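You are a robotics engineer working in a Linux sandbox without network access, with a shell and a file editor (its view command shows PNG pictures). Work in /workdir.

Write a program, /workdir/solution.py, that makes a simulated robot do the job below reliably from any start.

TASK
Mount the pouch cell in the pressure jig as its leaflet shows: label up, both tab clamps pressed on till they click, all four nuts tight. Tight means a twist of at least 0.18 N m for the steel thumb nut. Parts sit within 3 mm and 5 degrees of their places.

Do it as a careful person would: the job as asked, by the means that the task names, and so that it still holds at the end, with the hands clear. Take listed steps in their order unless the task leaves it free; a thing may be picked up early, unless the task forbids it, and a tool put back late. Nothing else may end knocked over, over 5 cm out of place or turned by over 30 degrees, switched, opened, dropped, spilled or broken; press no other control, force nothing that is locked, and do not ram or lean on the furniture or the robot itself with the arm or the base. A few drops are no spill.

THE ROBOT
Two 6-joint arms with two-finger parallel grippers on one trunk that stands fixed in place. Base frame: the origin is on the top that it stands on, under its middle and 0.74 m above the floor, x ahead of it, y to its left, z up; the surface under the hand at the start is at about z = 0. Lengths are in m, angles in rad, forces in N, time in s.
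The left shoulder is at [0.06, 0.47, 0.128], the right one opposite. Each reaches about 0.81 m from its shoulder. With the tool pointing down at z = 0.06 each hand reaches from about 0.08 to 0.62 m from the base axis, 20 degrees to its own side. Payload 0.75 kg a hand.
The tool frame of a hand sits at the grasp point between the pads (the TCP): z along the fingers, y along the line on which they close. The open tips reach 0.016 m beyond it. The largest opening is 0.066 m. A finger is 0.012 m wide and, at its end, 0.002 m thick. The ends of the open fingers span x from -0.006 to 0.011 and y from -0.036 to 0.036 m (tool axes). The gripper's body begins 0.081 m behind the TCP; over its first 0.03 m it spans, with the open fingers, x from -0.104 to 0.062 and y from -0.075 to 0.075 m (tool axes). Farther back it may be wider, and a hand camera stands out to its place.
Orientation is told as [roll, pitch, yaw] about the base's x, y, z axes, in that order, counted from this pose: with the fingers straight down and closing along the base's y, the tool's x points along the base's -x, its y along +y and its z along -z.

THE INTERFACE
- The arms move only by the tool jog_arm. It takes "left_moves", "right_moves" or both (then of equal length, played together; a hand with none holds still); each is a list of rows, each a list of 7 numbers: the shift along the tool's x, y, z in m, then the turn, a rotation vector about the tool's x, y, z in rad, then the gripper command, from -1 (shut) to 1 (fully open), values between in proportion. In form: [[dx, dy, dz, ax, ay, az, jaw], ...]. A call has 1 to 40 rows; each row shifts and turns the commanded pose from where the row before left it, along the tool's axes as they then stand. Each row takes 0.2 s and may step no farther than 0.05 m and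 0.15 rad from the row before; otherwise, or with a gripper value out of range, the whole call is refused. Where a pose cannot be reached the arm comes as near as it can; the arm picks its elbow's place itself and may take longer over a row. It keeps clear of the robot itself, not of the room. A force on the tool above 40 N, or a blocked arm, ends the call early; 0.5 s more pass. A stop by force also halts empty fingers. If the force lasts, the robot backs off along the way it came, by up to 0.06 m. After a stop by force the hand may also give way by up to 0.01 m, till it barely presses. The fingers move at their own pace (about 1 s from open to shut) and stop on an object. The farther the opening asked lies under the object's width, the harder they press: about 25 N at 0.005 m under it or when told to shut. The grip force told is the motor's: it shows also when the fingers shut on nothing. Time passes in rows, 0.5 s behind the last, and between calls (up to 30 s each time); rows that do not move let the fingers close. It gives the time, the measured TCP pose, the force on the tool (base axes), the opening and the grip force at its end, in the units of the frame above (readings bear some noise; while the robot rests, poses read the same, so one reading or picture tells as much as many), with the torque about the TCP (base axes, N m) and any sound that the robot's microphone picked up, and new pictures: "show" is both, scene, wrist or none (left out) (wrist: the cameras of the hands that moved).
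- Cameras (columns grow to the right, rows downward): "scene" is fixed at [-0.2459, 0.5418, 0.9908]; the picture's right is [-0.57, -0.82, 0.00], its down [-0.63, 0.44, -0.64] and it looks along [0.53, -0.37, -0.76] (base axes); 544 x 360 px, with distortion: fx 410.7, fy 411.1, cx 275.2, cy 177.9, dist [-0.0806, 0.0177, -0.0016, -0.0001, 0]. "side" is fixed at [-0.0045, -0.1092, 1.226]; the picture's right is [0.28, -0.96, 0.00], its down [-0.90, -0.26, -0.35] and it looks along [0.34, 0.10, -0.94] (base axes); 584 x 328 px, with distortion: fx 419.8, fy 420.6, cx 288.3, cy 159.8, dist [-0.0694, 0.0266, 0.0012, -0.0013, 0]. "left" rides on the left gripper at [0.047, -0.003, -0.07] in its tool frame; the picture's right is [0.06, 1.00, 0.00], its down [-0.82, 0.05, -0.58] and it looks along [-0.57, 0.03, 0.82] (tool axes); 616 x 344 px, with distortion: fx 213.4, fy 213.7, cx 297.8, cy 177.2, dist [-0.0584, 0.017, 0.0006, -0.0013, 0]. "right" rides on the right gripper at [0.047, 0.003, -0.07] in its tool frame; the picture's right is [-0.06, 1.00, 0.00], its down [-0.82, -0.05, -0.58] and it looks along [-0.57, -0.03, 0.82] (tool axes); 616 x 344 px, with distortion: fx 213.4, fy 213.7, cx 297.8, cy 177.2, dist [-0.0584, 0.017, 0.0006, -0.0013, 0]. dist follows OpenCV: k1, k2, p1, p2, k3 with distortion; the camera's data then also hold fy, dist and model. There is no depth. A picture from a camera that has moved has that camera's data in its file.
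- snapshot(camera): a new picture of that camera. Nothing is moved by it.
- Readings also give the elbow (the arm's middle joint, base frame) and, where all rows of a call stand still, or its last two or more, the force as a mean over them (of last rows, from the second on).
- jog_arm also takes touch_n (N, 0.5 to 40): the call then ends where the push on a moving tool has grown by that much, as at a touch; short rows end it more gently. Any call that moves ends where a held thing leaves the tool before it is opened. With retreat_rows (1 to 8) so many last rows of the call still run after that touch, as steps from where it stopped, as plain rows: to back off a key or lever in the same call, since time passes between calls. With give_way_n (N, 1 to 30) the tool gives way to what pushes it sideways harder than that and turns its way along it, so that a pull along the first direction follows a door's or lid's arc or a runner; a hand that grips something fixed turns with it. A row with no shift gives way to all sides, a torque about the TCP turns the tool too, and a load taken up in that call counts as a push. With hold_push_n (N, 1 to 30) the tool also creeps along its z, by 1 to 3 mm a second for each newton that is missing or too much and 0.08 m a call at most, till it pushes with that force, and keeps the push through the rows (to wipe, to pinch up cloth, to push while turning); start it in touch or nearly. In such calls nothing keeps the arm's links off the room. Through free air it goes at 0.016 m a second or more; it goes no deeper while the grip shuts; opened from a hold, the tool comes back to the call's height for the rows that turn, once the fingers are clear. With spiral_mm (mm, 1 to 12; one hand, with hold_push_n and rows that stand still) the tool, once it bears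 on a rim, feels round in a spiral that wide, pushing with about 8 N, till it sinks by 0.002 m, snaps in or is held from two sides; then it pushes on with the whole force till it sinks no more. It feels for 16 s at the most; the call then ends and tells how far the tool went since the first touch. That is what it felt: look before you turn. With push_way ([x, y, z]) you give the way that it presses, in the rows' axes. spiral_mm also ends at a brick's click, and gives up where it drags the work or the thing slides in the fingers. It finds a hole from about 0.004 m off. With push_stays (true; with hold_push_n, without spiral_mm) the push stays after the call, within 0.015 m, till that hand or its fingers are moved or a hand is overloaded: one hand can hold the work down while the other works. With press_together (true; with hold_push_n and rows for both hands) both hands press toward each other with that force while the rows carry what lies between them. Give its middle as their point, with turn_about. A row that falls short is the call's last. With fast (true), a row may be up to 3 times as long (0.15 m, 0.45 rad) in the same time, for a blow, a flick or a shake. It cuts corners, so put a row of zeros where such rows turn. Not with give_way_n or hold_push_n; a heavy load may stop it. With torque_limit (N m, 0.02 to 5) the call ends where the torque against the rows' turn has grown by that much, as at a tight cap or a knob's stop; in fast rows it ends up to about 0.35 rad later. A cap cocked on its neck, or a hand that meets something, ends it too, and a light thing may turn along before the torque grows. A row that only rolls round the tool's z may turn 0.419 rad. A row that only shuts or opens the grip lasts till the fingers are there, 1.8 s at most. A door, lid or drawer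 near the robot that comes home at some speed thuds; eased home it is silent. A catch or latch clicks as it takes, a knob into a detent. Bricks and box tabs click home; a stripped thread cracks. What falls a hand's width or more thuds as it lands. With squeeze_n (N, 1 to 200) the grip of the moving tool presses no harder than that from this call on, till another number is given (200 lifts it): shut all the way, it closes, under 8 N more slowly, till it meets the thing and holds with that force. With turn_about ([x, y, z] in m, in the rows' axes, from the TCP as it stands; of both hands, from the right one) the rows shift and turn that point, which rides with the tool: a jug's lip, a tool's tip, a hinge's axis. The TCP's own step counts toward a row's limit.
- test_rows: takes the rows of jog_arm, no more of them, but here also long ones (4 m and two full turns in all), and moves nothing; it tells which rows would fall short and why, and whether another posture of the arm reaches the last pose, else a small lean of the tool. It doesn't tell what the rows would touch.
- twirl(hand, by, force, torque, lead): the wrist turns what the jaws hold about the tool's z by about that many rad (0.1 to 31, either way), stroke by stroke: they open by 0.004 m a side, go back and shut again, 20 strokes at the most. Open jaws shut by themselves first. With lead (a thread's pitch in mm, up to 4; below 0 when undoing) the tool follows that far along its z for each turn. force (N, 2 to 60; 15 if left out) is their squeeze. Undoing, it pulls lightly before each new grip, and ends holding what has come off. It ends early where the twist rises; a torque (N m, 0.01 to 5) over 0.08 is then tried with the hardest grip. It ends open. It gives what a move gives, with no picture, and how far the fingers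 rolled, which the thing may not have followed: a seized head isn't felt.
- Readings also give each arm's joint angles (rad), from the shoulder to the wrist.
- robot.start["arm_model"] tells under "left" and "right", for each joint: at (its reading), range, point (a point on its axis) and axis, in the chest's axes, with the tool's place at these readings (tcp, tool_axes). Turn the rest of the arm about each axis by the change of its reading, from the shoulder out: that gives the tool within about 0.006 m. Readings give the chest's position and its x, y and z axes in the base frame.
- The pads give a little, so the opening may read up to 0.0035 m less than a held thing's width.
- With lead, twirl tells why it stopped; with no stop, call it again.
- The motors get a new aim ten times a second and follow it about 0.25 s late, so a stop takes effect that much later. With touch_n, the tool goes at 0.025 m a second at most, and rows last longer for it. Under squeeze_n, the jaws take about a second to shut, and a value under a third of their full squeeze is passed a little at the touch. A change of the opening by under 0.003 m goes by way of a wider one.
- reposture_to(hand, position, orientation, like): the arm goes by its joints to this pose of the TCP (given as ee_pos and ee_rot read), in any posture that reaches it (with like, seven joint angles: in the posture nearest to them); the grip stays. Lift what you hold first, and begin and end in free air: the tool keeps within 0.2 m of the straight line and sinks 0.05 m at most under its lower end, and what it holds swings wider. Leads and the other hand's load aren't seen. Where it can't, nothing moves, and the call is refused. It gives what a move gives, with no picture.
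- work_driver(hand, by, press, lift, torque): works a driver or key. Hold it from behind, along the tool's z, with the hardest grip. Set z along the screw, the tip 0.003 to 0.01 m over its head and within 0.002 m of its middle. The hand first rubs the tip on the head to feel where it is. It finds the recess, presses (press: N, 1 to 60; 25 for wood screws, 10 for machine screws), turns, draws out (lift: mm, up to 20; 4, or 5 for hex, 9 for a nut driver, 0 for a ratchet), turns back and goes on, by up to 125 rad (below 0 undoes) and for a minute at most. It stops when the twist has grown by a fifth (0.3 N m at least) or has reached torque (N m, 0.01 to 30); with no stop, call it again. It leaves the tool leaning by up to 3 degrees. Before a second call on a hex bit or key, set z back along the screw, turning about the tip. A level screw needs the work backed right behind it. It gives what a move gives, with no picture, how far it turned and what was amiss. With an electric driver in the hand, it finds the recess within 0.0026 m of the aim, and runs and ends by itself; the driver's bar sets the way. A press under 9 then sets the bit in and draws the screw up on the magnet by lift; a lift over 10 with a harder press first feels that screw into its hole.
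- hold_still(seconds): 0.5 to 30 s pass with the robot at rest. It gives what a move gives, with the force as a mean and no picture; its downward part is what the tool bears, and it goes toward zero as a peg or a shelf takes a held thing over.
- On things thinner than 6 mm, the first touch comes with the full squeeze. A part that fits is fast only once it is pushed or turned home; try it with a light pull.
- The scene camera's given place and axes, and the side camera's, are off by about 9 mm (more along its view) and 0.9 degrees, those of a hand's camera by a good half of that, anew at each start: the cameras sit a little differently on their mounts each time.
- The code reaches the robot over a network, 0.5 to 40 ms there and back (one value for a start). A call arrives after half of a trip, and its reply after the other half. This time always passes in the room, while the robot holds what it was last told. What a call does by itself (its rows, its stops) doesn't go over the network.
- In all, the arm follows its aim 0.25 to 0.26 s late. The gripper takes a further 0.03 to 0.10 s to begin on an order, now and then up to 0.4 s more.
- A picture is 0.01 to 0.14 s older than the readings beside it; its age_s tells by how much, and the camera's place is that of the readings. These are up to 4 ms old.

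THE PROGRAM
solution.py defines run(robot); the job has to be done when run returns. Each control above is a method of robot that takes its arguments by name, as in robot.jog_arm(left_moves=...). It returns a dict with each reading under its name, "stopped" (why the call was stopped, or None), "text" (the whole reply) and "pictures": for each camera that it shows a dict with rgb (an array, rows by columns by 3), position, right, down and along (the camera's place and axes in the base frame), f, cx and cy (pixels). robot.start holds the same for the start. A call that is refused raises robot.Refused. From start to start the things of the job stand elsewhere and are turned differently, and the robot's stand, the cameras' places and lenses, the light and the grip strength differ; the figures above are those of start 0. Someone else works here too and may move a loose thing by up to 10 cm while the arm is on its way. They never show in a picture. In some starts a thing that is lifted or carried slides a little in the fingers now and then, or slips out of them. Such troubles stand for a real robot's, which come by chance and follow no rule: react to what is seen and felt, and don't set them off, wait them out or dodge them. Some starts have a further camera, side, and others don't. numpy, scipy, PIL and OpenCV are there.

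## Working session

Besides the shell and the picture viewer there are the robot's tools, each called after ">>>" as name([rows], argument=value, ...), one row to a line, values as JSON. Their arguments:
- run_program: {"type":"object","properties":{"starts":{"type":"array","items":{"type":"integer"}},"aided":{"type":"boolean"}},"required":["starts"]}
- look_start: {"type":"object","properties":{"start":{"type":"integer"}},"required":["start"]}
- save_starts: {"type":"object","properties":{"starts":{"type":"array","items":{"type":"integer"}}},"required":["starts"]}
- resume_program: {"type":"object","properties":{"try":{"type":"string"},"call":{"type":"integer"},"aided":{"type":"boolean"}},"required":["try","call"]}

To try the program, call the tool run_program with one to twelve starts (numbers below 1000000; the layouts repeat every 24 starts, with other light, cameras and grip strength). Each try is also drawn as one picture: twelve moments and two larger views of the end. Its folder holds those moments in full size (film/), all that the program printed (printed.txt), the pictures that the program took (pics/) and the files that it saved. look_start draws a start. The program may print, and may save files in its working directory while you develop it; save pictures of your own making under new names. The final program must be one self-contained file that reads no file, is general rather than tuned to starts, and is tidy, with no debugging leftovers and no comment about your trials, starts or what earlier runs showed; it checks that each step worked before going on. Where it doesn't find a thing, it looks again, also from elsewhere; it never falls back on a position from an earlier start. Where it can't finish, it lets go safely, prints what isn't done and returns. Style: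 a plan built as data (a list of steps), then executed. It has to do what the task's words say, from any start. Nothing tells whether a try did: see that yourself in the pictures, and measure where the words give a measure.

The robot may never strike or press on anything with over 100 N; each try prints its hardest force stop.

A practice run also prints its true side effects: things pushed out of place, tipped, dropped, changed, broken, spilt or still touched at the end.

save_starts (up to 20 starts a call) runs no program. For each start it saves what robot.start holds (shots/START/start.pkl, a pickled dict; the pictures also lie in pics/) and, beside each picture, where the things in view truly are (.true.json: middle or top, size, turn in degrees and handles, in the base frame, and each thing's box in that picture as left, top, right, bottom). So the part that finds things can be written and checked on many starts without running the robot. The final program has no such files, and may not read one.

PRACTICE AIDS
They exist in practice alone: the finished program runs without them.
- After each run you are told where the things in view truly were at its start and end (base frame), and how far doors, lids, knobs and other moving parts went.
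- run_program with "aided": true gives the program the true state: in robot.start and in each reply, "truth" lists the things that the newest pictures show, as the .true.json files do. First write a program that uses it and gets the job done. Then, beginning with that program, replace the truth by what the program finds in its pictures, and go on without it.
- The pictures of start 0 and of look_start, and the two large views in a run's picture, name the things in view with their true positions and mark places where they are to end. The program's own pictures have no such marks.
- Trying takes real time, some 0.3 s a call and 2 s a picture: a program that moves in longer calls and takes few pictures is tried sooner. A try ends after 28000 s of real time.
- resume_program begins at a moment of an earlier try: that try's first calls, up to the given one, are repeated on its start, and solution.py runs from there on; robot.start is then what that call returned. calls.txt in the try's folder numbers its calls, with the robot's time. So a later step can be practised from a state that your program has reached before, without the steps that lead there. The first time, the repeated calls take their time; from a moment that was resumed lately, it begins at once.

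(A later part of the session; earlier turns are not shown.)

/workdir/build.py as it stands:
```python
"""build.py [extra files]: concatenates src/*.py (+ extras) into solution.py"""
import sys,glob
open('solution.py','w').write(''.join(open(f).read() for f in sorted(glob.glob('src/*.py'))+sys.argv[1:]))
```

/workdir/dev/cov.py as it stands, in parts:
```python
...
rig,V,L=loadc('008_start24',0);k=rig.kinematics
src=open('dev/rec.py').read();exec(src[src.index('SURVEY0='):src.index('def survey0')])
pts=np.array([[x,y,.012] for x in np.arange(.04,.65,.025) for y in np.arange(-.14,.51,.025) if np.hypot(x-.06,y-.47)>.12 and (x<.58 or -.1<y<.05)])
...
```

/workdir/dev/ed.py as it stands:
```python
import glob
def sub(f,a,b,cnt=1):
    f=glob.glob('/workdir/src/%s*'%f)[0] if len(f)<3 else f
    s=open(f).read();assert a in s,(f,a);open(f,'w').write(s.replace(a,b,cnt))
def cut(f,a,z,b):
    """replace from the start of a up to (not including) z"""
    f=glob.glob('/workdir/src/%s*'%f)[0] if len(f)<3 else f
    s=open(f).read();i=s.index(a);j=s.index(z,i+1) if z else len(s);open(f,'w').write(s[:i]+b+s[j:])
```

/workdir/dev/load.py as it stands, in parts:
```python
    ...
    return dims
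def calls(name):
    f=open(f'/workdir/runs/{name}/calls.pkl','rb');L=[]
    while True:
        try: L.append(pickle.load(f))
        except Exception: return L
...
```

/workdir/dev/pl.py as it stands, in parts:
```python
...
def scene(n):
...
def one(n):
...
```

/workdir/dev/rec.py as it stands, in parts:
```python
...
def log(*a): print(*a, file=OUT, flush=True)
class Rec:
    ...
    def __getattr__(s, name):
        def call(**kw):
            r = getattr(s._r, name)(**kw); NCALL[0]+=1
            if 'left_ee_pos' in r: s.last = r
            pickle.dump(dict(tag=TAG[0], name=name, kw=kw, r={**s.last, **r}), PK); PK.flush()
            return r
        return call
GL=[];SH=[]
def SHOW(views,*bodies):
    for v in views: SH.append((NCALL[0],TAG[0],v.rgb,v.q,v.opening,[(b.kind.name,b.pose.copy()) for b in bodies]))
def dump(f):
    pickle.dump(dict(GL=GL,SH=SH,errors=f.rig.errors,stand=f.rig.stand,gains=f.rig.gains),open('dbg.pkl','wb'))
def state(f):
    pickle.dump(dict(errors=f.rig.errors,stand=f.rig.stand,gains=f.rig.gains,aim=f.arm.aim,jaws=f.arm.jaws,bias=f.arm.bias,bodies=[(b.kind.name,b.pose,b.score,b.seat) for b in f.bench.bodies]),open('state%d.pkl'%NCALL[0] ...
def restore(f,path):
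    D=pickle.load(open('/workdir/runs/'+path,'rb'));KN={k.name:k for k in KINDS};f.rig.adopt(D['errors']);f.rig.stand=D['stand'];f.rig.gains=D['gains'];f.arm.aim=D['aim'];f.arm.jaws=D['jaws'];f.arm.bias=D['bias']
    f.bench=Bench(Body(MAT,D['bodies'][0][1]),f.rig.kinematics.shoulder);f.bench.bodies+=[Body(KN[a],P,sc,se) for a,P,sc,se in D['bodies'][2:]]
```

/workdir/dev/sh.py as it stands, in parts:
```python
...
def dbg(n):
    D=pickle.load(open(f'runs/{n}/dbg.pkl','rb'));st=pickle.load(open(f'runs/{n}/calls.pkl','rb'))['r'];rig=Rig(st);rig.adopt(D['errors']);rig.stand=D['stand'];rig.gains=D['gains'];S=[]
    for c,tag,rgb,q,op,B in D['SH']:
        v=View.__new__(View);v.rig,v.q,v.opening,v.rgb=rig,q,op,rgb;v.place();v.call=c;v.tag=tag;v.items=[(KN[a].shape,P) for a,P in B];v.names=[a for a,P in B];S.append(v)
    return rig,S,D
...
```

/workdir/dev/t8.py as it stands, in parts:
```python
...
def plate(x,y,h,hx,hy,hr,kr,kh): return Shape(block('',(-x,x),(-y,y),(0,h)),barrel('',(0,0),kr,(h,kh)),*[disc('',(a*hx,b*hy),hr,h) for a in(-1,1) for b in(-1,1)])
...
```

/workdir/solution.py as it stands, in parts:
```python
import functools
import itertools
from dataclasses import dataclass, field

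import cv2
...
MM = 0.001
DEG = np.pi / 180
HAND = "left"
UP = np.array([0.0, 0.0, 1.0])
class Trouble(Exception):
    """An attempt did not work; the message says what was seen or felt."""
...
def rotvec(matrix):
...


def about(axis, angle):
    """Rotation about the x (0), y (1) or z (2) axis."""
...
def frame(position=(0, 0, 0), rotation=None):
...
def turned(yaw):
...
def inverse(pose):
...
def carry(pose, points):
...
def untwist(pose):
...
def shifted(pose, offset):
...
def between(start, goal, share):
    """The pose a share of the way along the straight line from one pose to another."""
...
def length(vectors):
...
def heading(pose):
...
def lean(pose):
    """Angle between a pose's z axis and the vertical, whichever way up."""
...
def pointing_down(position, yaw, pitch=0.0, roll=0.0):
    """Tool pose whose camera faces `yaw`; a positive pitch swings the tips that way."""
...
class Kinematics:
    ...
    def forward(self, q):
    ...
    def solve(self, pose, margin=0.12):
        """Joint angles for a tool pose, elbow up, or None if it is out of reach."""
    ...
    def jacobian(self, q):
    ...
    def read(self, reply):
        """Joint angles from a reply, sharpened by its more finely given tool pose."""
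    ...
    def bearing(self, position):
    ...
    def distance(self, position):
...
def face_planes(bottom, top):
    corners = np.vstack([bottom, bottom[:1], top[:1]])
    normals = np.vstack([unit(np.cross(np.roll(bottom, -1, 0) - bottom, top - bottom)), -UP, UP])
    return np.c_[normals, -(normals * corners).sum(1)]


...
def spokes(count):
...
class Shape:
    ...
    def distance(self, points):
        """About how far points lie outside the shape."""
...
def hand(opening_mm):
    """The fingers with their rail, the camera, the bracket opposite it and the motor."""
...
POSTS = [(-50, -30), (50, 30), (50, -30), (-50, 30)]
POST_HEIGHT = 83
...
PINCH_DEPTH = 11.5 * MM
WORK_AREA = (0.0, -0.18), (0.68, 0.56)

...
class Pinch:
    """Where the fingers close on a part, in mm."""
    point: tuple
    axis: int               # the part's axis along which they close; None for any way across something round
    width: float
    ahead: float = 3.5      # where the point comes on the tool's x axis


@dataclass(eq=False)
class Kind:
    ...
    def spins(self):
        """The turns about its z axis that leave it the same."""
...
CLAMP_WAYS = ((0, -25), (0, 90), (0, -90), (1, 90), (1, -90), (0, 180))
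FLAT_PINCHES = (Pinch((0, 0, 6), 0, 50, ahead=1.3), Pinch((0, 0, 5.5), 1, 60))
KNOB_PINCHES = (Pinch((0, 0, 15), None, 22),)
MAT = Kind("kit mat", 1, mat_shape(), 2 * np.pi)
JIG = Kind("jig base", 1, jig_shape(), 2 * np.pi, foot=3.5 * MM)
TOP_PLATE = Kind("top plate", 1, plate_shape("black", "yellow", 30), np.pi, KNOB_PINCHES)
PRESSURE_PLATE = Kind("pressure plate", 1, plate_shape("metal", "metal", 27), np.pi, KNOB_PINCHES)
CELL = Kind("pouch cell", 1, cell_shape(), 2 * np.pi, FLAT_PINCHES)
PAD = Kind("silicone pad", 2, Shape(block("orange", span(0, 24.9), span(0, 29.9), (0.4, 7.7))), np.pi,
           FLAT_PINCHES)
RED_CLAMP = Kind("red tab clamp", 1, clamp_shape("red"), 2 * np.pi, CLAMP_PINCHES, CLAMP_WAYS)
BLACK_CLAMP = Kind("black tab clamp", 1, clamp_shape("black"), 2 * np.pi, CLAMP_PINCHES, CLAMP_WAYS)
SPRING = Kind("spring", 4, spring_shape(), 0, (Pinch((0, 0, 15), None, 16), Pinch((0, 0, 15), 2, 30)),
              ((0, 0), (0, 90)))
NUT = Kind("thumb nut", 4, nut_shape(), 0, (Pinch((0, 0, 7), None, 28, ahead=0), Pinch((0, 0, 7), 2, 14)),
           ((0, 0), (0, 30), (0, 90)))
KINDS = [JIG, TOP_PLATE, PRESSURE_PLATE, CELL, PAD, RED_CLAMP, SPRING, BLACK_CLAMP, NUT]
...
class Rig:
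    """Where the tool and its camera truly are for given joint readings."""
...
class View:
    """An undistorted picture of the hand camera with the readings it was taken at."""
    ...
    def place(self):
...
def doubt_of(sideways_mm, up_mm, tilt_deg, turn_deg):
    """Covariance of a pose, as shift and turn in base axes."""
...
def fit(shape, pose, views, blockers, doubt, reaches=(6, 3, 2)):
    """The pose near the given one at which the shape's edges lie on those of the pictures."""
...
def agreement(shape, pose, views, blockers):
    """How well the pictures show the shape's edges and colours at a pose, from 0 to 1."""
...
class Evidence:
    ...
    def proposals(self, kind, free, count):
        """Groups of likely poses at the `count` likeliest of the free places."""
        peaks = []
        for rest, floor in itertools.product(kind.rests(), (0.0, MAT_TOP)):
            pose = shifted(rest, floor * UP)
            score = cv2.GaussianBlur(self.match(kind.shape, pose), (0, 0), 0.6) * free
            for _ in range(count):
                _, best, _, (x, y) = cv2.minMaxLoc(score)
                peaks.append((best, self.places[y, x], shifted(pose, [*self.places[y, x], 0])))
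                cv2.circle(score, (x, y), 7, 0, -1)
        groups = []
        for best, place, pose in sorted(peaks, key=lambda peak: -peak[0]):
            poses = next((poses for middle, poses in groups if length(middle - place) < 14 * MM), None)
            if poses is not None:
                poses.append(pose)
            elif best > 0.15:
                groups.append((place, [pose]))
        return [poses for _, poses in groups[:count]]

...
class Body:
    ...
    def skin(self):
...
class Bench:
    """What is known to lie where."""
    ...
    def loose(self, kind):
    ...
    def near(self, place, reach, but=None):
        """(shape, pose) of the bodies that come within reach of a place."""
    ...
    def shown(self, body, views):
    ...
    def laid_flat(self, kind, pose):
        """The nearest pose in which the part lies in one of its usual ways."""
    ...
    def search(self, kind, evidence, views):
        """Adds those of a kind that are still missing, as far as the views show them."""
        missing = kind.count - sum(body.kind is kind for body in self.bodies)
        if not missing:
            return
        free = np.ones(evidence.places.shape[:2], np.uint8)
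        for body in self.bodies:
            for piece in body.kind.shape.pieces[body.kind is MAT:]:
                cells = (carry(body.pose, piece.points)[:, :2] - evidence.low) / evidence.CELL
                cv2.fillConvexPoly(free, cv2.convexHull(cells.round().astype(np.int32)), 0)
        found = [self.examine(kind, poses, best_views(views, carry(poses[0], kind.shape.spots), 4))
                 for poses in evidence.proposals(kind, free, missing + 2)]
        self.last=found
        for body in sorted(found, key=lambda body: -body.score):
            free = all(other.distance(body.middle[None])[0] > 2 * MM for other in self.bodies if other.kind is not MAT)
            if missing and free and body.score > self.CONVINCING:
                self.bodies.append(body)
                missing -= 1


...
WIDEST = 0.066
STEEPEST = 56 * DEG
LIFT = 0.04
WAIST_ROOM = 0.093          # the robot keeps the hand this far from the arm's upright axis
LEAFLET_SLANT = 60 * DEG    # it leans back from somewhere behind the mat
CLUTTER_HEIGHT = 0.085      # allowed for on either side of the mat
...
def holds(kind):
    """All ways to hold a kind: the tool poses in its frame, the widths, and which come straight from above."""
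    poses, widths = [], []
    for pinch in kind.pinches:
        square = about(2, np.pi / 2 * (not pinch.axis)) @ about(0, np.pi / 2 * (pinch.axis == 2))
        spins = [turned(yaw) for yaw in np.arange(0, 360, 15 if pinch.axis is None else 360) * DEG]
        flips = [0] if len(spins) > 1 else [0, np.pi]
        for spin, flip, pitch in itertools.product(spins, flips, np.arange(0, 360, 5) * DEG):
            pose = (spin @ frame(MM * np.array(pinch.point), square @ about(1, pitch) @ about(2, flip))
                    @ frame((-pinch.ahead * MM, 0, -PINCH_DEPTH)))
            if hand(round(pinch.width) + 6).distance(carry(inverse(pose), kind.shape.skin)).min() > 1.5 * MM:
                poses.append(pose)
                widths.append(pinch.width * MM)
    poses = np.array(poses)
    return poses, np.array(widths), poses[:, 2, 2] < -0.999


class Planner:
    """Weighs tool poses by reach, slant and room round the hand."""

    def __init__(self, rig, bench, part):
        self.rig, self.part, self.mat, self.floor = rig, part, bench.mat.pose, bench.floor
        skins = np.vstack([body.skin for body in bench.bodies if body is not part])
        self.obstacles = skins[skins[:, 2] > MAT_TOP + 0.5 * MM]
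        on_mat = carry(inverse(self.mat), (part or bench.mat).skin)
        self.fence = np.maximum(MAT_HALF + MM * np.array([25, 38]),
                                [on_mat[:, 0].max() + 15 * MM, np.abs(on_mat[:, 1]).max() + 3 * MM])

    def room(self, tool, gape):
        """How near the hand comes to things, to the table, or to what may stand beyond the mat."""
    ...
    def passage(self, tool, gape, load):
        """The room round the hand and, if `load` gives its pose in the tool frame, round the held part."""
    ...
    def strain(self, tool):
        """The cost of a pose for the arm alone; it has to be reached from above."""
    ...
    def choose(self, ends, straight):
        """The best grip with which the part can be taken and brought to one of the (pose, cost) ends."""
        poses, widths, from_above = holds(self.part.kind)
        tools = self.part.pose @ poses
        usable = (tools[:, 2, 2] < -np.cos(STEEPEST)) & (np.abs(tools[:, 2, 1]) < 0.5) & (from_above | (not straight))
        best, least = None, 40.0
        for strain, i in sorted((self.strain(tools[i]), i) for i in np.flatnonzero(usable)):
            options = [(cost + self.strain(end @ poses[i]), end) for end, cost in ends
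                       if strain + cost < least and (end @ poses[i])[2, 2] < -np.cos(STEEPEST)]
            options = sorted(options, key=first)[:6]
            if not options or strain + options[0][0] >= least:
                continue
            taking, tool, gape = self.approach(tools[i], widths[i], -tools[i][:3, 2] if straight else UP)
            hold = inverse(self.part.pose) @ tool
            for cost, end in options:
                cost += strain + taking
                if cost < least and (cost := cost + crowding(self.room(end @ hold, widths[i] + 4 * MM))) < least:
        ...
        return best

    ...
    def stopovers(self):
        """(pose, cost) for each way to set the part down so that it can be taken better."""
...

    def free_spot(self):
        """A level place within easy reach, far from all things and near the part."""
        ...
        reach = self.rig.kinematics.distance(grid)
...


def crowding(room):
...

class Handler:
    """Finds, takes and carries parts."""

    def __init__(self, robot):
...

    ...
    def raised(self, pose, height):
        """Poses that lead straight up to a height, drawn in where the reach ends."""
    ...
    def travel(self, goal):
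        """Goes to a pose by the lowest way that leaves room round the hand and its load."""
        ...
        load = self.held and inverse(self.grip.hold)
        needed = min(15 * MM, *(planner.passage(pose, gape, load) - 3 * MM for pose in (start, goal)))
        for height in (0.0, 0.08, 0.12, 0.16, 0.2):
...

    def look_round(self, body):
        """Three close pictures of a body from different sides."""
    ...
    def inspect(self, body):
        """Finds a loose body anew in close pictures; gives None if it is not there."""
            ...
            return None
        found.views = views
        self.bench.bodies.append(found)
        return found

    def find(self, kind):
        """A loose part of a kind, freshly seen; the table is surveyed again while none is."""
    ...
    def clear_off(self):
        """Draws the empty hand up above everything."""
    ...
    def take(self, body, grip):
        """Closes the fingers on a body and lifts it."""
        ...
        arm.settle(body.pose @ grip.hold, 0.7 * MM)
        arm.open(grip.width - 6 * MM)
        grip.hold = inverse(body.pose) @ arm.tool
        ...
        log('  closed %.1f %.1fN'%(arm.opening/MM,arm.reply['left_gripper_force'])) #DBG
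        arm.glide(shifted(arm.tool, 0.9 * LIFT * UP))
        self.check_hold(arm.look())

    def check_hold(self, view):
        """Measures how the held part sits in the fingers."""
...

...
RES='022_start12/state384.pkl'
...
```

```bash
cd /workdir && cp -r src src_old1 && cat > src/60_arm.py <<'EOF'


# ---------------------------------------------------------------- moving the arm

class Arm:
    """Drives the soft, sticking joints to true tool poses."""

    # For each joint, in rad: a fixed share and a share for each metre of reach.
    STICKING = 0.001 * np.array([[2.2, -2, 7.5, 2.3, 3.5, 2.3], [0, 33, 0, 0, 0, 0]])
    SAG = 0.001 * np.array([[0, -2, 8.5, 0, -1, 0], [0, 45, 0, 0, 0, 0]])

    def __init__(self, robot):
        self.robot = robot
        self.rig = Rig(robot.start)
        self.jaws = WIDEST
        self.aim = None             # the joint angles last commanded
        self.bias = np.zeros(6)     # by how much the tool has lately had to be aimed off, as shift and turn
        self.sounds = []
        self.note(robot.start)

    def note(self, reply):
        self.reply = reply
        self.q = self.rig.kinematics.read(reply)
        self.opening = reply[HAND + "_opening"]
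        self.sounds += re.findall(r"\w+", " ".join(re.findall(r"heard: (.*)", reply["text"])))
        if 'heard' in reply['text']: log('   HEARD',re.findall(r"heard: (.*)", reply["text"]),NCALL) #DBG

    def resync(self):
        """Makes the commanded pose, from which the rows count, a known one."""
        self.aim, self.bias = self.q, np.zeros(6)
        self.note(self.robot.reposture_to(hand=HAND, position=self.reply[HAND + "_ee_pos"],
                                          orientation=self.reply[HAND + "_ee_rot"],
                                          like=self.reply[HAND + "_joint angles"]))

    @property
    def tool(self):
        return self.rig.tool(self.q)

    @property
    def wrist_torque(self):
        """The torque with which the last joint turns clockwise, its own friction included."""
        return -self.rig.kinematics.forward(self.q)[:3, 2] @ self.reply[HAND + "_torque"]

    def joints(self, pose):
        q = self.rig.joints(pose, 0.02)
        if q is None:
            raise Trouble("the arm does not reach the pose it needs")
        return q

    def aim_for(self, q, change=0.0):
        """The command that brings the joints to q when they move by that change, or keeps them there."""
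        kinematics = self.rig.kinematics
        slope = kinematics.jacobian(q)
        off = np.linalg.solve(slope.T @ slope + 1e-3 * np.eye(6), slope.T @ self.bias)
        load = [1, kinematics.distance(carry(kinematics.forward(q), (0, 0, -0.12)))]
        return q + off - load @ self.SAG + load @ self.STICKING * np.clip(change / 0.002, -1, 1)

    def play(self, aims, **options):
        """One row for each set of commanded joint angles."""
        poses = [self.rig.kinematics.forward(q) for q in [self.aim, *aims]]
        jaw = float(np.clip(2 * self.jaws / WIDEST - 1, -1, 1))
        longest = np.array([0.049, 0.149]) * (3 if options.get("fast") else 1)
        rows = []
        for start, goal in zip(poses, poses[1:]):
            count = int((length(untwist(inverse(start) @ goal).reshape(2, 3)) / longest).max()) + 1
            stops = [between(start, goal, i / count) for i in range(count + 1)]
            rows += [[*untwist(inverse(a) @ b).round(9).tolist(), jaw] for a, b in zip(stops, stops[1:])]
        for i in range(0, len(rows), 40):
            self.note(self.robot.jog_arm(**{HAND + "_moves": rows[i:i + 40]}, **options))
            if self.reply["stopped"] or "out of reach" in self.reply["text"]:
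                self.aim = self.q
                log('   STOP',NCALL,self.reply['text'].split('\n')[-1][:300]) #DBG
                raise Trouble("the arm did not get through: " + (self.reply["stopped"] or "out of reach"))
        self.aim = self.q if "now the measured" in self.reply["text"] else aims[-1]

    def look(self):
        return View(self.rig, {**self.reply, "pictures": self.robot.snapshot(camera=HAND)["pictures"]})

    def swing(self, *poses, step=0.04, turn=0.36):
        """Moves quickly through poses in free air, by the joints."""
        way = [self.q]
        for pose in poses:
            start, goal = way[-1], self.joints(pose)
            tools = [self.rig.tool(q) for q in np.linspace(start, goal, 9)]
            hops = np.array([untwist(inverse(a) @ b) for a, b in zip(tools, tools[1:])])
            count = int(8 * max(length(hops[:, :3]).max() / step, length(hops[:, 3:]).max() / turn)) + 1
            way += list(np.linspace(start, goal, count + 1)[1:])
        self.follow(way, fast=True)

    def follow(self, way, before=0, after=0, **options):
        """Leads the joints along a way, with still rows before and after; then the lead is taken back."""
        aims = [self.aim_for(b, 3 * (b - a)) for a, b in zip(way, way[1:])]
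        self.play([self.aim] * before + aims + aims[-1:] + [self.aim_for(way[-1])] * (1 + after), **options)

    def line(self, start, goal, step):
        move = untwist(inverse(start) @ goal)
        count = int(max(length(move[:3]) / step, length(move[3:]) / 0.08)) + 1
        way = [self.rig.joints(between(start, goal, i / count), 0.02) for i in range(1, count)]
        return [q for q in way if q is not None] + [self.joints(goal)]

    def push(self, goal, step=4 * MM):
        """Moves along a straight line on which something may be touched."""
        self.follow([self.q, *self.line(self.tool, goal, step)])

    def glide(self, *goals, step=8 * MM):
        """Moves along straight lines through free air, and learns from the outcome how to aim."""
        poses = [self.tool, *goals]
        self.follow([self.q] + [q for a, b in zip(poses, goals) for q in self.line(a, b, step)])
        GL.append((len(goals),self.miss(goals[-1]),self.bias.copy(),self.q,self.reply['t'])) #DBG
        short, turn = (goals[-1] - self.tool)[:3, 3], rotvec(goals[-1][:3, :3] @ self.tool[:3, :3].T)
        self.bias += np.r_[short * np.clip(np.abs(short) / (2 * MM), 0.4, 0.85), 0.2 * turn]
        self.bias = np.clip(self.bias, -0.01, 0.01)

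    def miss(self, goal):
        """How far the point between the fingertips is from where the goal would put it."""
        return (self.tool - goal)[:3] @ (0, 0, PINCH_DEPTH, 1)

    def settle(self, goal, within):
        """Comes down on a pose again and again until the fingertips are true to it."""
        for _ in range(4):
            if length(self.miss(goal) * [1, 1, 0.4]) < within:
                break
            self.glide(shifted(goal, 5 * MM * UP), shifted(goal, 5 * MM * UP), goal, step=4 * MM)
        log('   settle',_,self.miss(goal)/MM,'bias',self.bias[:3]*1e3) #DBG

    def open(self, opening):
        """Brings the fingers to an opening, or onto what is between them."""
        self.jaws = min(opening, WIDEST)
        for _ in range(3):
            self.play([self.aim] * 2)
            squeezing = self.opening > self.jaws and self.reply[HAND + "_gripper_force"] > 12
            if squeezing or abs(self.opening - self.jaws) < MM:
                break
EOF
cat > dev/e1.py <<'EOF'
from ed import *
sub('10','import itertools\n','import itertools\nimport re\n')
sub('10','dataclass, field','dataclass')
sub('45','        self.last=found\n','        self.last=found #DBG\n')
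sub('25',"    ahead: float = 3.5      # where the point comes on the tool's x axis\n","    ahead: float = 3.5      # where the point comes on the tool's x axis\n    mounts: bool = True     # whether the part can be mounted when held so\n")
sub('25',"Pinch((0, 0, 5.5), 1, 60))","Pinch((0, 0, 5.5), 1, 60, mounts=False))")
sub('25',"(Pinch((0, 0, 7), None, 28, ahead=0), Pinch((0, 0, 7), 2, 14)),\n           ((0, 0)","(NUT_PINCH, Pinch((0, 0, 7), 2, 14)), ((0, 0)")
sub('25',"MAT = Kind","NUT_PINCH = Pinch((0, 0, 7), None, 28, ahead=3)\nMAT = Kind")
sub('50','''and which come straight from above."""
    poses, widths = [], []''','''and which of them serve to mount it."""
    found = []''')
cut('50',"                poses.append(pose)","\n\nclass Planner","""                found.append((pose, pinch.width * MM, pinch.mounts and pose[2, 2] < -0.999))
    return [np.array(column) for column in zip(*found)]
""")
sub('50','from_above = holds','mounting = holds');sub('50','(from_above |','(mounting |')
sub('50','    def free_spot','''    def landing(self, grip):
        """The best pose in which to set the part down as it is now held."""
        options = [(cost + self.strain(end @ grip.hold), end) for end, cost in self.stopovers()]
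        options = [(cost + crowding(self.room(shifted(end @ grip.hold, 2 * MM * UP), grip.width + 4 * MM)), end)
                   for cost, end in sorted(options, key=first)[:12]]
        spot, middle = self.free_spot(), self.part.middle
        as_held = (turned(self.rig.kinematics.bearing(spot) - self.rig.kinematics.bearing(middle))
                   @ shifted(self.part.pose, -middle))
        lowest = min(carry(as_held, self.part.kind.shape.skin)[:, 2].min(),
                     carry(as_held @ grip.hold, hand(round(grip.width / MM)).points)[:, 2].min())
        return min([*options, (30, shifted(as_held, spot + (MM - lowest) * UP))], key=first)[1]

    def free_spot''')
cut('70',"        needed = min(15","        corners =",'''        ends = [(pose[:3, 3], planner.passage(pose, gape, load) - 3 * MM) for pose in (start, goal)]

        def clear(tool):
            needed = min(15 * MM, *(room + 0.25 * length(tool[:3, 3] - place) for place, room in ends))
            return planner.passage(tool, gape, load) > needed

        for height in (0.0, 0.08, 0.12, 0.16, 0.2):
            up, down = self.raised(start, height), [goal, *self.raised(goal, height)][::-1]
            across = np.linspace(self.arm.joints(up[-1]) if up else self.arm.q, self.arm.joints(down[0]), 25)
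            if all(clear(self.rig.tool(q)) for q in across):
                break
''')
sub('70',"        found.views = views\n","")
cut('70',"    def check_hold",None,'''    def holding(self):
        return -4.5 * MM < self.arm.opening - self.grip.width < 2.5 * MM

    def check_hold(self, view):
        """Measures how the held part sits in the fingers; gives the angle by which it has turned in them."""
        body, grip, shape = self.held, self.grip, self.held.kind.shape
        if not self.holding():
            raise Trouble(f"the fingers do not hold the {body.kind.name} as they should")
        found = []
        for slide in SLIDES:
            pose = fit(shape, view.tool @ slide @ inverse(grip.hold), [view], [], doubt_of(2, 1, 4, 4), (8, 4, 2, 2))
            found.append((agreement(shape, pose, [view], []), pose))
            if found[0][0] > 0.8 * body.score:
                break
        score, pose = max(found, key=first)
        d=untwist(grip.hold@inverse(view.tool)@pose);log('  hold',d[:3]/MM,d[3:]/DEG,'%.2f/%.2f n%d'%(score,found[0][0],len(found)),'open %.1f'%(self.arm.opening/MM),NCALL);SHOW([view],Body(body.kind,pose)) #DBG
        if score < 0.7 * Bench.CONVINCING:
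            raise Trouble(f"the {body.kind.name} is not to be seen in the fingers")
        before, grip.hold = grip.hold, inverse(pose) @ view.tool
        body.pose, body.score = pose, score
        return length(untwist(inverse(before) @ grip.hold)[3:])

    def let_go(self, slack, rise=LIFT):
        """Opens the fingers a little and draws them off upward."""
        self.held.pose = self.arm.tool @ inverse(self.grip.hold)
        self.held = None
        self.arm.open(self.grip.width + slack)
        self.arm.glide(*self.raised(self.arm.tool, self.arm.tool[2, 3] + rise), step=12 * MM)

    def set_down(self):
        """Puts the held part on a free place."""
        for _ in range(3):
            end = Planner(self.rig, self.bench, self.held).landing(self.grip)
            self.travel(shifted(end @ self.grip.hold, LIFT * UP))
            if self.check_hold(self.arm.look()) < 4 * DEG:
                break
        self.arm.glide(shifted(end @ self.grip.hold, 6 * MM * UP))
        self.arm.push(end @ self.grip.hold)
        self.let_go(12 * MM)

    def fetch(self, kind, seat):
        """Gets a part into the fingers, square for its seat; awkward ones are first set down handily."""
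        body = self.find(kind)
        for _ in range(4):
            planner = Planner(self.rig, self.bench, body)
            direct = planner.choose([(seat @ spin, 0) for spin in kind.spins()], True)
            detour = None if direct and direct.cost < 6 else planner.choose(planner.stopovers(), False)
            log(' plan',direct and round(direct.cost,1),detour and (round(detour.cost,1).item(),round(lean(body.pose@detour.hold)/DEG))) #DBG
            if direct and (not detour or direct.cost < detour.cost + 4):
                return self.take(body, direct)
            if not detour:
                break
            self.take(body, detour)
            self.set_down()
            body = self.inspect(body) or self.find(kind)
        body.score = 0.0
        raise Trouble(f"there is no way to grip the {kind.name}")

    def recover(self):
        """Gets the hand empty and above everything after an attempt that went wrong."""
        arm = self.arm
        if self.held:
            self.held.pose = arm.tool @ inverse(self.grip.hold)
            if not self.holding():
                self.held.pose = self.bench.laid_flat(self.held.kind, self.held.pose)
                self.held = None
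        if not self.held:
            arm.open(arm.opening + 8 * MM)
        for pose in self.raised(arm.tool, 0.16)[-1:]:
            arm.push(pose, 10 * MM)
        arm.resync()
        if self.held:
            self.set_down()
        self.clear_off()
''')
sub('70',"\n\nclass Handler","""
# Ways in which a part may have slid between the fingertips, in the tool frame; the first is not at all.
SLIDES = [frame((x * MM, 0, PINCH_DEPTH + z * MM), about(1, degrees * DEG)) @ frame((0, 0, -PINCH_DEPTH))
          for degrees in (0, -12, 12, -26, 26) for x, z in ((0, 0), (-4, 0), (4, 0), (0, 4))]


class Handler""")
sub('70',"        arm.glide(shifted(arm.tool, 0.9 * LIFT * UP))\n","""        if not self.holding():
            raise Trouble(f"the fingers have not closed on the {body.kind.name} as they should")
        arm.glide(*self.raised(arm.tool, arm.tool[2, 3] + 0.9 * LIFT))
""")
sub('70',"arm.open(grip.width - 6 * MM)","arm.open(grip.width - SQUEEZE)")
sub('50',"LIFT = 0.04\n","LIFT = 0.04\nSQUEEZE = 0.008             # so far under a part's width the fingers press their hardest\n")
EOF
python dev/e1.py; cat > src/80_mount.py <<'EOF'


# ---------------------------------------------------------------- mounting

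NUDGES = MM * np.vstack([np.zeros((2, 3)), 0.7 * spokes(4), 1.4 * spokes(6)])
GUIDE_MOUTH = 19.5 * MM     # from this height over the base the guides lead a pad or the cell down
BLADE = 9 * MM
LEAD_IN = 4 * MM            # the bare tip of a post, over which a nut slides
PITCH = 1.25 * MM
WOUND = 2.75                # how far the wrist rolls either way in a stroke


class Fitter(Handler):
    """Mounts parts on the jig."""

    def __init__(self, robot):
        super().__init__(robot)
        self.idle_torques = []      # what the wrist took to turn nuts that ran freely

    @property
    def jig(self):
        for jig in self.bench.loose(JIG):
            return jig
        raise Trouble("the jig is not in sight")

    def mounted(self, kind, place):
        return next((body for body in self.bench.bodies if body.kind is kind and body.seat is not None
                     and length(body.seat[:2, 3] - MM * np.array(place[:2])) < 5 * MM), None)

    def refit_jig(self, views):
        jig = self.jig
        pose = fit(JIG.shape, jig.pose, views, self.bench.near(jig.middle, 0.1, jig), doubt_of(2, 1, 0.5, 1))
        d=untwist(inverse(jig.pose)@pose);jig.pose=pose;log('  jig',d[:3]/MM,d[3:]/DEG,'%.2f'%self.bench.shown(jig,views)) #DBG
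        jig.pose = pose
        for body in self.bench.bodies:
            if body.seat is not None:
                body.pose = pose @ body.seat

    def over(self, seat, height):
        """The tool pose that has the held part so high over its seat."""
        return self.jig.pose @ shifted(seat, height * UP) @ self.grip.hold

    def height_over(self, seat):
        return (inverse(self.jig.pose @ seat) @ self.arm.tool @ inverse(self.grip.hold))[2, 3]

    def sight(self):
        """Measures the held part and the jig in one picture."""
        view = self.arm.look()
        self.check_hold(view)
        self.refit_jig([view])
        if lean(self.grip.hold) > 14 * DEG:
            raise Trouble(f"the {self.held.kind.name} has turned too far in the fingers")

    def bring(self, kind, place, mouth, release=0.0):
        """Fetches a part and holds it just over the mouth of its place; gives the seat with the turn chosen."""
        self.fetch(kind, self.jig.pose @ frame(MM * np.array(place) + release * UP))
        seat = shifted(inverse(self.jig.pose) @ self.grip.end, -release * UP)
        among_posts = abs(place[1]) < 45
        self.travel(self.over(seat, (POST_HEIGHT + 22 - place[2]) * MM if among_posts else mouth + 30 * MM))
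        self.sight()
        self.arm.glide(self.over(seat, mouth + 7 * MM))
        self.sight()
        log('  room at seat %.1f'%(Planner(self.rig,self.bench,self.held).room(self.over(seat,release),self.grip.width+4*MM)/MM)) #DBG
        return seat

    def enter(self, seat, mouth, depth):
        """Lowers the held part by some depth into the mouth of its seat; from the rim it lifts and tries beside."""
        for nudge in NUDGES:
            aimed = shifted(seat, nudge)
            self.arm.settle(self.over(aimed, mouth + 2 * MM), 0.7 * MM)
            self.arm.push(self.over(aimed, mouth - depth))
            log('   enter',nudge[:2]/MM,self.arm.miss(self.over(seat, mouth - depth))/MM,self.arm.reply['left_ft_force']) #DBG
            if self.height_over(seat) < mouth - 0.4 * depth and length(self.arm.miss(self.over(seat, 0))[:2]) < 4 * MM:
                return
            self.arm.push(self.over(seat, mouth + 7 * MM))
            self.sight()
        raise Trouble(f"the {self.held.kind.name} does not go onto its seat")

    def sits(self, body, seat, views):
        """Whether pictures show a body on its seat; its pose becomes the one they show."""
        self.refit_jig(views)
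        blockers = self.bench.near(body.middle, 0.06, body)
        body.pose = fit(body.kind.shape, self.jig.pose @ seat, views, blockers, doubt_of(2, 2, 3, 3))
        body.score = self.bench.shown(body, views)
        off = inverse(self.jig.pose @ seat) @ body.pose
        d=untwist(off);log(' VERIFY',len(views),d[:3]/MM,d[3:]/DEG,'%.2f'%body.score,NCALL);SHOW(views,body) #DBG
        askew = length(rotvec(off[:3, :3])) if body.kind.period else lean(off)
        return body.score > Bench.CONVINCING and length(off[:3, 3]) < 2.3 * MM and askew < 3.2 * DEG

    def verify(self, body, seat):
        """Books a body as mounted if it is seen on its seat, at a glance or from all round."""
        self.arm.open(WIDEST)
        if self.sits(body, seat, [self.arm.look()]) or self.sits(body, seat, self.look_round(body)):
            body.seat, body.pose = seat, self.jig.pose @ seat
        return body.seat is not None

    def press_down(self, body, seat, depth):
        """Presses on the middle of a body with the shut fingertips, aiming that far under its top."""
        top = body.kind.shape.skin[:, 2].max()
        touch = (self.jig.pose @ seat @ pointing_down(top * UP, heading(self.grip.hold) + np.pi)
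                 @ frame(-FINGERTIP))
        self.arm.open(4 * MM)
        self.travel(shifted(touch, 30 * MM * UP))
        self.arm.glide(shifted(touch, 10 * MM * UP))
        self.arm.push(shifted(touch, -depth * UP), 2 * MM)
        log('   pressed',self.arm.miss(touch)/MM,self.arm.reply['left_ft_force']) #DBG
        self.arm.push(shifted(touch, 70 * MM * UP), 10 * MM)

    def lay_in(self, kind, place):
        """Lays a pad or the cell between the guides."""
        release = GUIDE_MOUTH - place[2] * MM
        seat = self.bring(kind, place, release + 8 * MM, release)
        body = self.held
        self.arm.settle(self.over(seat, release + 6 * MM), 0.6 * MM)
        self.arm.push(self.over(seat, release))
        log('   laid',self.arm.miss(self.over(seat,release))/MM,self.arm.reply['left_ft_force']) #DBG
        self.let_go(4 * MM, 80 * MM)
        if self.verify(body, seat):
            return
        if length((body.pose - self.jig.pose @ seat)[:2, 3]) < 3 * MM:
            self.press_down(body, seat, 2 * MM)
        if not self.verify(body, seat):
            raise Trouble(f"the {kind.name} does not lie flat between the guides")

    def clicked(self):
        """Whether a catch was heard to take, and not to let go again."""
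        return [sound for sound in self.arm.sounds if sound in ("snap", "click", "pop")][-1:] not in ([], ["pop"])

    def clip_on(self, kind, place):
        """Presses a clamp onto its terminal till it clicks."""
        seat = self.bring(kind, place, BLADE)
        body = self.held
        self.arm.sounds.clear()
        self.enter(seat, BLADE, 5 * MM)
        for depth in MM * np.array([2.5, 4, 6, 8]):
            self.arm.push(self.over(seat, -depth), 2 * MM)
            log('   clip',depth/MM,self.arm.miss(self.over(seat,0))/MM,self.arm.reply['left_ft_force']) #DBG
            if self.clicked():
                break
        self.let_go(8 * MM, 50 * MM)
        for depth in MM * np.array([4, 7]):
            if not self.clicked():
                self.press_down(body, seat, depth)
        if not self.clicked() or not self.verify(body, seat):
            raise Trouble(f"the {kind.name} has not clicked onto its terminal")

    def thread_on(self, kind, place):
        """Lowers a plate or a spring down the posts."""
        mouth = (POST_HEIGHT - place[2]) * MM
        seat = self.bring(kind, place, mouth)
        body = self.held
        self.enter(seat, mouth, 7 * MM)
        self.arm.push(self.over(seat, 0), 5 * MM)
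        log('   down',self.arm.miss(self.over(seat,0))/MM,self.arm.reply['left_ft_force']) #DBG
        if self.height_over(seat) > 4 * MM:
            raise Trouble(f"the {kind.name} does not go all the way down")
        self.let_go(7 * MM, mouth + 20 * MM)
        if not self.verify(body, seat):
            raise Trouble(f"the {kind.name} does not sit on its place")

    def round_nut(self, nut, start, end, pitch=0.0):
        """Joint angles that take the fingers round a nut, from one angle of the wrist to another."""
        def tool(yaw, sunk):
            return (nut.pose @ pointing_down(MM * np.array(NUT_PINCH.point) - sunk * UP, yaw)
                    @ frame((-NUT_PINCH.ahead * MM, 0, -PINCH_DEPTH)))

        straight = self.rig.kinematics.bearing(nut.middle) - heading(nut.pose)
        straight -= self.arm.joints(tool(straight, 0))[5]
        return [self.arm.joints(tool(straight + angle, pitch * (start - angle) / (2 * np.pi)))
                for angle in np.linspace(start, end, int(abs(end - start) / 0.4) + 2)]

    def spot_nut(self, nut):
        """Finds a nut on its post anew, and with it the axis to turn about."""
        view = self.arm.look()
        self.refit_jig([view])
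        seen = fit(NUT.shape, nut.pose, [view], [], doubt_of(2, 1, 0.3, 1), (10, 5, 2))
        score = agreement(NUT.shape, seen, [view], [])
        off = (inverse(nut.pose) @ seen)[:3, 3]
        log('   nut',off/MM,'z %.1f %.2f'%((nut.seat[2,3]+off[2])/MM,score),NCALL,TRUTH(self,nut));SHOW([view],Body(NUT,seen)) #DBG
        if score < 0.7 * Bench.CONVINCING or length(off[:2]) > 4 * MM:
            raise Trouble("the nut is not to be seen on its post")
        nut.seat = shifted(nut.seat, 0.5 * off[2] * UP)
        nut.pose = self.jig.pose @ nut.seat @ frame(off * [1, 1, 0])

    def wind_back(self, nut):
        self.arm.jaws = (NUT_PINCH.width + 9) * MM
        self.arm.follow(self.round_nut(nut, self.arm.q[5], WOUND), before=1, fast=True)
        self.spot_nut(nut)

    def turn_nut(self, nut, angle):
        """Grips a nut and turns it on; gives the torque that this takes at the end."""
        arm = self.arm
        regrip = arm.jaws > NUT_PINCH.width * MM
        arm.jaws = NUT_PINCH.width * MM - SQUEEZE
        arm.follow(self.round_nut(nut, arm.q[5], arm.q[5] - angle, PITCH), before=2 * regrip, after=2, fast=True)
        sunk = frame(-PITCH * angle / (2 * np.pi) * UP)
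        nut.seat, nut.pose = nut.seat @ sunk, nut.pose @ sunk
        log('   turn %.1f z %.1f T %.3f lag %.1f op %.1f'%(angle,nut.seat[2,3]/MM,arm.wrist_torque,(arm.q[5]-arm.aim[5])*1e3,arm.opening/MM),carry(inverse(arm.tool),nut.middle)/MM,arm.reply['left_ft_force']) #DBG
        if abs(arm.opening - (NUT_PINCH.width - 1) * MM) > 3 * MM:
            raise Trouble("the fingers have lost the nut")
        return arm.wrist_torque

    def reach_nut(self, nut):
        """Brings the open fingers, wound back, round a nut on its post."""
        arm = self.arm
        arm.jaws = (NUT_PINCH.width + 14) * MM
        self.travel(shifted(self.rig.tool(self.round_nut(nut, WOUND, WOUND)[0]), LIFT * UP))
        self.spot_nut(nut)
        around = self.rig.tool(self.round_nut(nut, WOUND, WOUND)[0])
        arm.glide(shifted(around, 16 * MM * UP))
        arm.glide(around)
        arm.settle(around, MM)
        self.spot_nut(nut)

    def screw_on(self, kind, place):
        """Sets a nut on its post and runs it down till it all but touches the top plate."""
        seat = self.bring(kind, (*place[:2], POST_HEIGHT - LEAD_IN / MM), LEAD_IN)
        self.enter(seat, LEAD_IN, 5 * MM)
        nut, self.held = self.held, None
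        nut.seat, nut.pose = seat, self.jig.pose @ shifted(seat, -MM * UP)
        for _ in range(14):
            left = 2 * np.pi * (nut.seat[2, 3] - (place[2] + 0.5) * MM) / PITCH
            if left < 1:
                break
            if self.arm.q[5] < 1 - WOUND:
                self.wind_back(nut)
            self.idle_torques.append(self.turn_nut(nut, min(left, self.arm.q[5] + WOUND)))
            if self.idle_torques[-1] > np.median(self.idle_torques) + 0.1:
                break
        else:
            raise Trouble("the nut does not run down its post")
        self.leave_nut()

    def leave_nut(self):
        self.arm.open((NUT_PINCH.width + 12) * MM)
        self.arm.push(shifted(self.arm.tool, LIFT * UP), 10 * MM)

    def tighten(self, place, twist_wanted):
        """Turns a nut on in short strokes till two in a row have met that twist beyond the wrist's friction."""
        nut = self.mounted(NUT, place)
        self.reach_nut(nut)
        twists = [0.0]
        angle = 0.4
        for _ in range(40):
            if self.arm.q[5] - angle < -WOUND:
                self.wind_back(nut)
            twists.append(self.turn_nut(nut, angle) - np.median(self.idle_torques))
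            if min(twists[-2:]) >= twist_wanted:
                self.arm.open((NUT_PINCH.width + 12) * MM);self.spot_nut(nut) #DBG
                return self.leave_nut()
            angle = np.clip((twist_wanted - twists[-1]) / 0.1, 0.2, 1.5)
        raise Trouble("the nut does not get tight")
EOF
cat > src/90_run.py <<'EOF'


# ---------------------------------------------------------------- the plan

SNUG, TIGHT = 0.12, 0.25    # N m; the job asks for 0.18, and the readings are rough
ATTEMPTS = 5


@dataclass
class Step:
    words: str
    action: object      # a method of Fitter; it raises Trouble unless it sees or feels that it has worked
    arguments: tuple = ()


def build_plan():
    """The steps in the leaflet's order; places are in mm from the middle of the cell's bed."""
    posts = list(enumerate(POSTS, 1))
    return [
        Step("look the table over", Fitter.get_bearings),
        Step("lay in the lower pad", Fitter.lay_in, (PAD, (0, 0, 0))),
        Step("lay in the cell, label up", Fitter.lay_in, (CELL, (0, 0, 8))),
        Step("press on the red clamp", Fitter.clip_on, (RED_CLAMP, (16, -68.5, 13.5))),
        Step("press on the black clamp", Fitter.clip_on, (BLACK_CLAMP, (-16, -68.5, 13.5))),
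        Step("lay in the upper pad", Fitter.lay_in, (PAD, (0, 0, 18))),
        Step("put on the pressure plate", Fitter.thread_on, (PRESSURE_PLATE, (0, 0, 26))),
        *[Step(f"put on spring {n}", Fitter.thread_on, (SPRING, (*post, 34.5))) for n, post in posts],
        Step("put on the top plate", Fitter.thread_on, (TOP_PLATE, (0, 0, 64))),
        *[Step(f"screw on nut {n}", Fitter.screw_on, (NUT, (*post, 72))) for n, post in posts],
        *[Step(f"snug nut {n}", Fitter.tighten, (post, SNUG)) for n, post in posts],
        *[Step(f"tighten nut {n}", Fitter.tighten, (post, TIGHT)) for n, post in posts],
    ]


def succeeds(robot, words, action, *arguments):
    try:
        action(*arguments)
    except (Trouble, robot.Refused) as trouble:
        print(f"{words}: {trouble}")
        log('TROUBLE',words,trouble,NCALL,[f.name for f in traceback.extract_tb(trouble.__traceback__)][1:]) #DBG
        return False
    return True


def carry_out(robot, fitter, step):
    """Tries a step till it has worked; after each failure the hand is emptied and drawn clear."""
    for _ in range(ATTEMPTS):
        if succeeds(robot, step.words, step.action, fitter, *step.arguments):
            return True
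        if not any(succeeds(robot, "get clear", fitter.recover) for _ in range(3)):
            break
    return False


def run(robot):
    fitter = Fitter(robot)
    steps = build_plan()
    steps = BEGIN(fitter, steps) #DBG
    while steps and carry_out(robot, fitter, steps[0]):
        steps.pop(0)
        DONE(fitter, steps) #DBG
    succeeds(robot, "draw the hand clear", fitter.clear_off)
    print("Not done: " + "; ".join(step.words for step in steps) if steps else "The cell is mounted.")
EOF
cat >> dev/rec.py <<'EOF'
FIT=[];RES=None;LASTT=[None]
def TRUTH(f,b):
    T=LASTT[0] or [];T=[t for t in T if 'nut' in t['name'] and length(t['centre']-b.middle)<.03]+[t for t in T if t['name']=='jig base']
    return [(round(t['centre'][0]*1e3),round(t['centre'][1]*1e3),round(t['centre'][2]*1e3),t['yaw']) for t in T]
def BEGIN(f,steps):
    FIT.append(f)
    if f.arm.robot.start['t']>1:
        NCALL[0]=int(RES.split('state')[1][:-4]);restore(f,RES);steps=steps[-pickle.load(open('/workdir/runs/'+RES,'rb'))['left']:]
    DONE(f,steps);return steps
def DONE(f,steps):
    if f.bench: state(f,len(steps))
    if steps: TAG[0]=steps[0].words
    log('==',steps[0].words if steps else 'ALL DONE',NCALL,f.arm.robot.last['t'],time.strftime('%H:%M'))
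_run=run
def run(robot):
    try: _run(Rec(robot))
    except Exception: log('CRASH',traceback.format_exc())
    dump(FIT[0])
EOF
python - <<'EOF'
import sys;sys.path.insert(0,'dev')
from ed import *
sub('dev/rec.py',"def state(f):\n    pickle.dump(dict(","def state(f,left=0):\n    pickle.dump(dict(left=left,idle=f.idle_torques,")
sub('dev/rec.py',"f.arm.bias=D['bias']","f.arm.bias=D['bias'];f.idle_torques=D.get('idle',[])")
sub('dev/rec.py',"            if 'left_ee_pos' in r: s.last = r\n","            if 'left_ee_pos' in r: s.last = r\n            if name=='snapshot': LASTT[0]=r.get('truth')\n")
sub('dev/rec.py',"    for v in views: SH.append((NCALL[0],TAG[0],v.rgb,v.q,v.opening,[(b.kind.name,b.pose.copy()) for b in bodies]))","    for v in views: pickle.dump((NCALL[0],TAG[0],cv2.imencode('.jpg',v.rgb,[1,97])[1],v.q,v.opening,[(b.kind.name,b.pose.copy()) for b in bodies]),SHF);SHF.flush()")
sub('dev/rec.py',"GL=[];SH=[]","GL=[];SH=[];SHF=open('shown.pkl','wb')")
sub('dev/sh.py',"D=pickle.load(open(f'runs/{n}/dbg.pkl','rb'));","D=pickle.load(open(glob.glob(f'runs/{n}/state*.pkl')[0],'rb'));D['SH']=calls(n,'shown');")
sub('dev/sh.py',"rig,q,op,rgb;","rig,q,op,cv2.imdecode(rgb,1);")
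sub('dev/load.py',"def calls(name):\n    f=open(f'/workdir/runs/{name}/calls.pkl','rb')","def calls(name,what='calls'):\n    f=open(f'/workdir/runs/{name}/{what}.pkl','rb')")
sub('25',"WORK_AREA =","FINGERTIP = np.array([4, 0, 15.5]) * MM\nWORK_AREA =")
EOF
cat > dev/lint.py <<'EOF'
"""names used but never defined, in solution.py"""
import ast,builtins,sys
t=ast.parse(open('/workdir/solution.py').read());D=set(dir(builtins));U={};A=set();M={}
for n in ast.walk(t):
    if isinstance(n,(ast.FunctionDef,ast.ClassDef)):D.add(n.name);M[n.name]=n.lineno
    elif isinstance(n,ast.arg):D.add(n.arg)
    elif isinstance(n,ast.alias):D.add((n.asname or n.name).split('.')[0]);M[n.asname or n.name]=0
    elif isinstance(n,ast.ExceptHandler) and n.name:D.add(n.name)
    elif isinstance(n,ast.Attribute):A.add(n.attr)
    elif isinstance(n,ast.Name):
        if isinstance(n.ctx,ast.Store):
            D.add(n.id)
            if n.id.isupper():M[n.id]=n.lineno
        else:U[n.id]=n.lineno
print('undefined',{k:v for k,v in U.items() if k not in D},'unused',[k for k in M if k not in U and k not in A and not k.startswith('__')])
EOF
python build.py dev/rec.py; python dev/lint.py; df -h /workdir | tail -1; du -sh runs/024_start12; free -m; python - <<'EOF'
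import sys;sys.path.insert(0,'dev')
from pl import *
n=[n for n in G if n.endswith('t16')][0];rig,B=scene(n)
for b in B.loose(NUT): print(b.middle*1e3,lean(b.pose)/DEG,rig.kinematics.distance(b.middle))
b=B.loose(SPRING)[0];p=Planner(rig,B,b);g=p.choose(p.stopovers(),False);t=time.time();print(p.landing(g),g.end,time.time()-t)
EOF
```

```text
undefined {} unused ['LOG']
/dev/vda        252G  3.1G   79G   4% /
86M	runs/024_start12
               total        used        free      shared  buff/cache   available
Mem:            3984         356        3538          13         313        3628
Swap:              0           0           0
[283.9  59.6  13. ] 0.10955177455993662 0.46761125748050913
[119.3 130.6   6.9] 0.07831003128269294 0.34465359444089727
[ 84.  -50.2   6.8] 0.1738864782333563 0.5208167160329626
[[-0.5 -0.9  0.   0.2]
 [ 0.9 -0.5  0.   0. ]
 [ 0.   0.   1.   0. ]
 [ 0.   0.   0.   1. ]] [[-0.5 -0.9  0.   0.2]
 [ 0.9 -0.5  0.   0. ]
 [ 0.   0.   1.   0. ]
 [ 0.   0.   0.   1. ]] 0.06296277046203613
```

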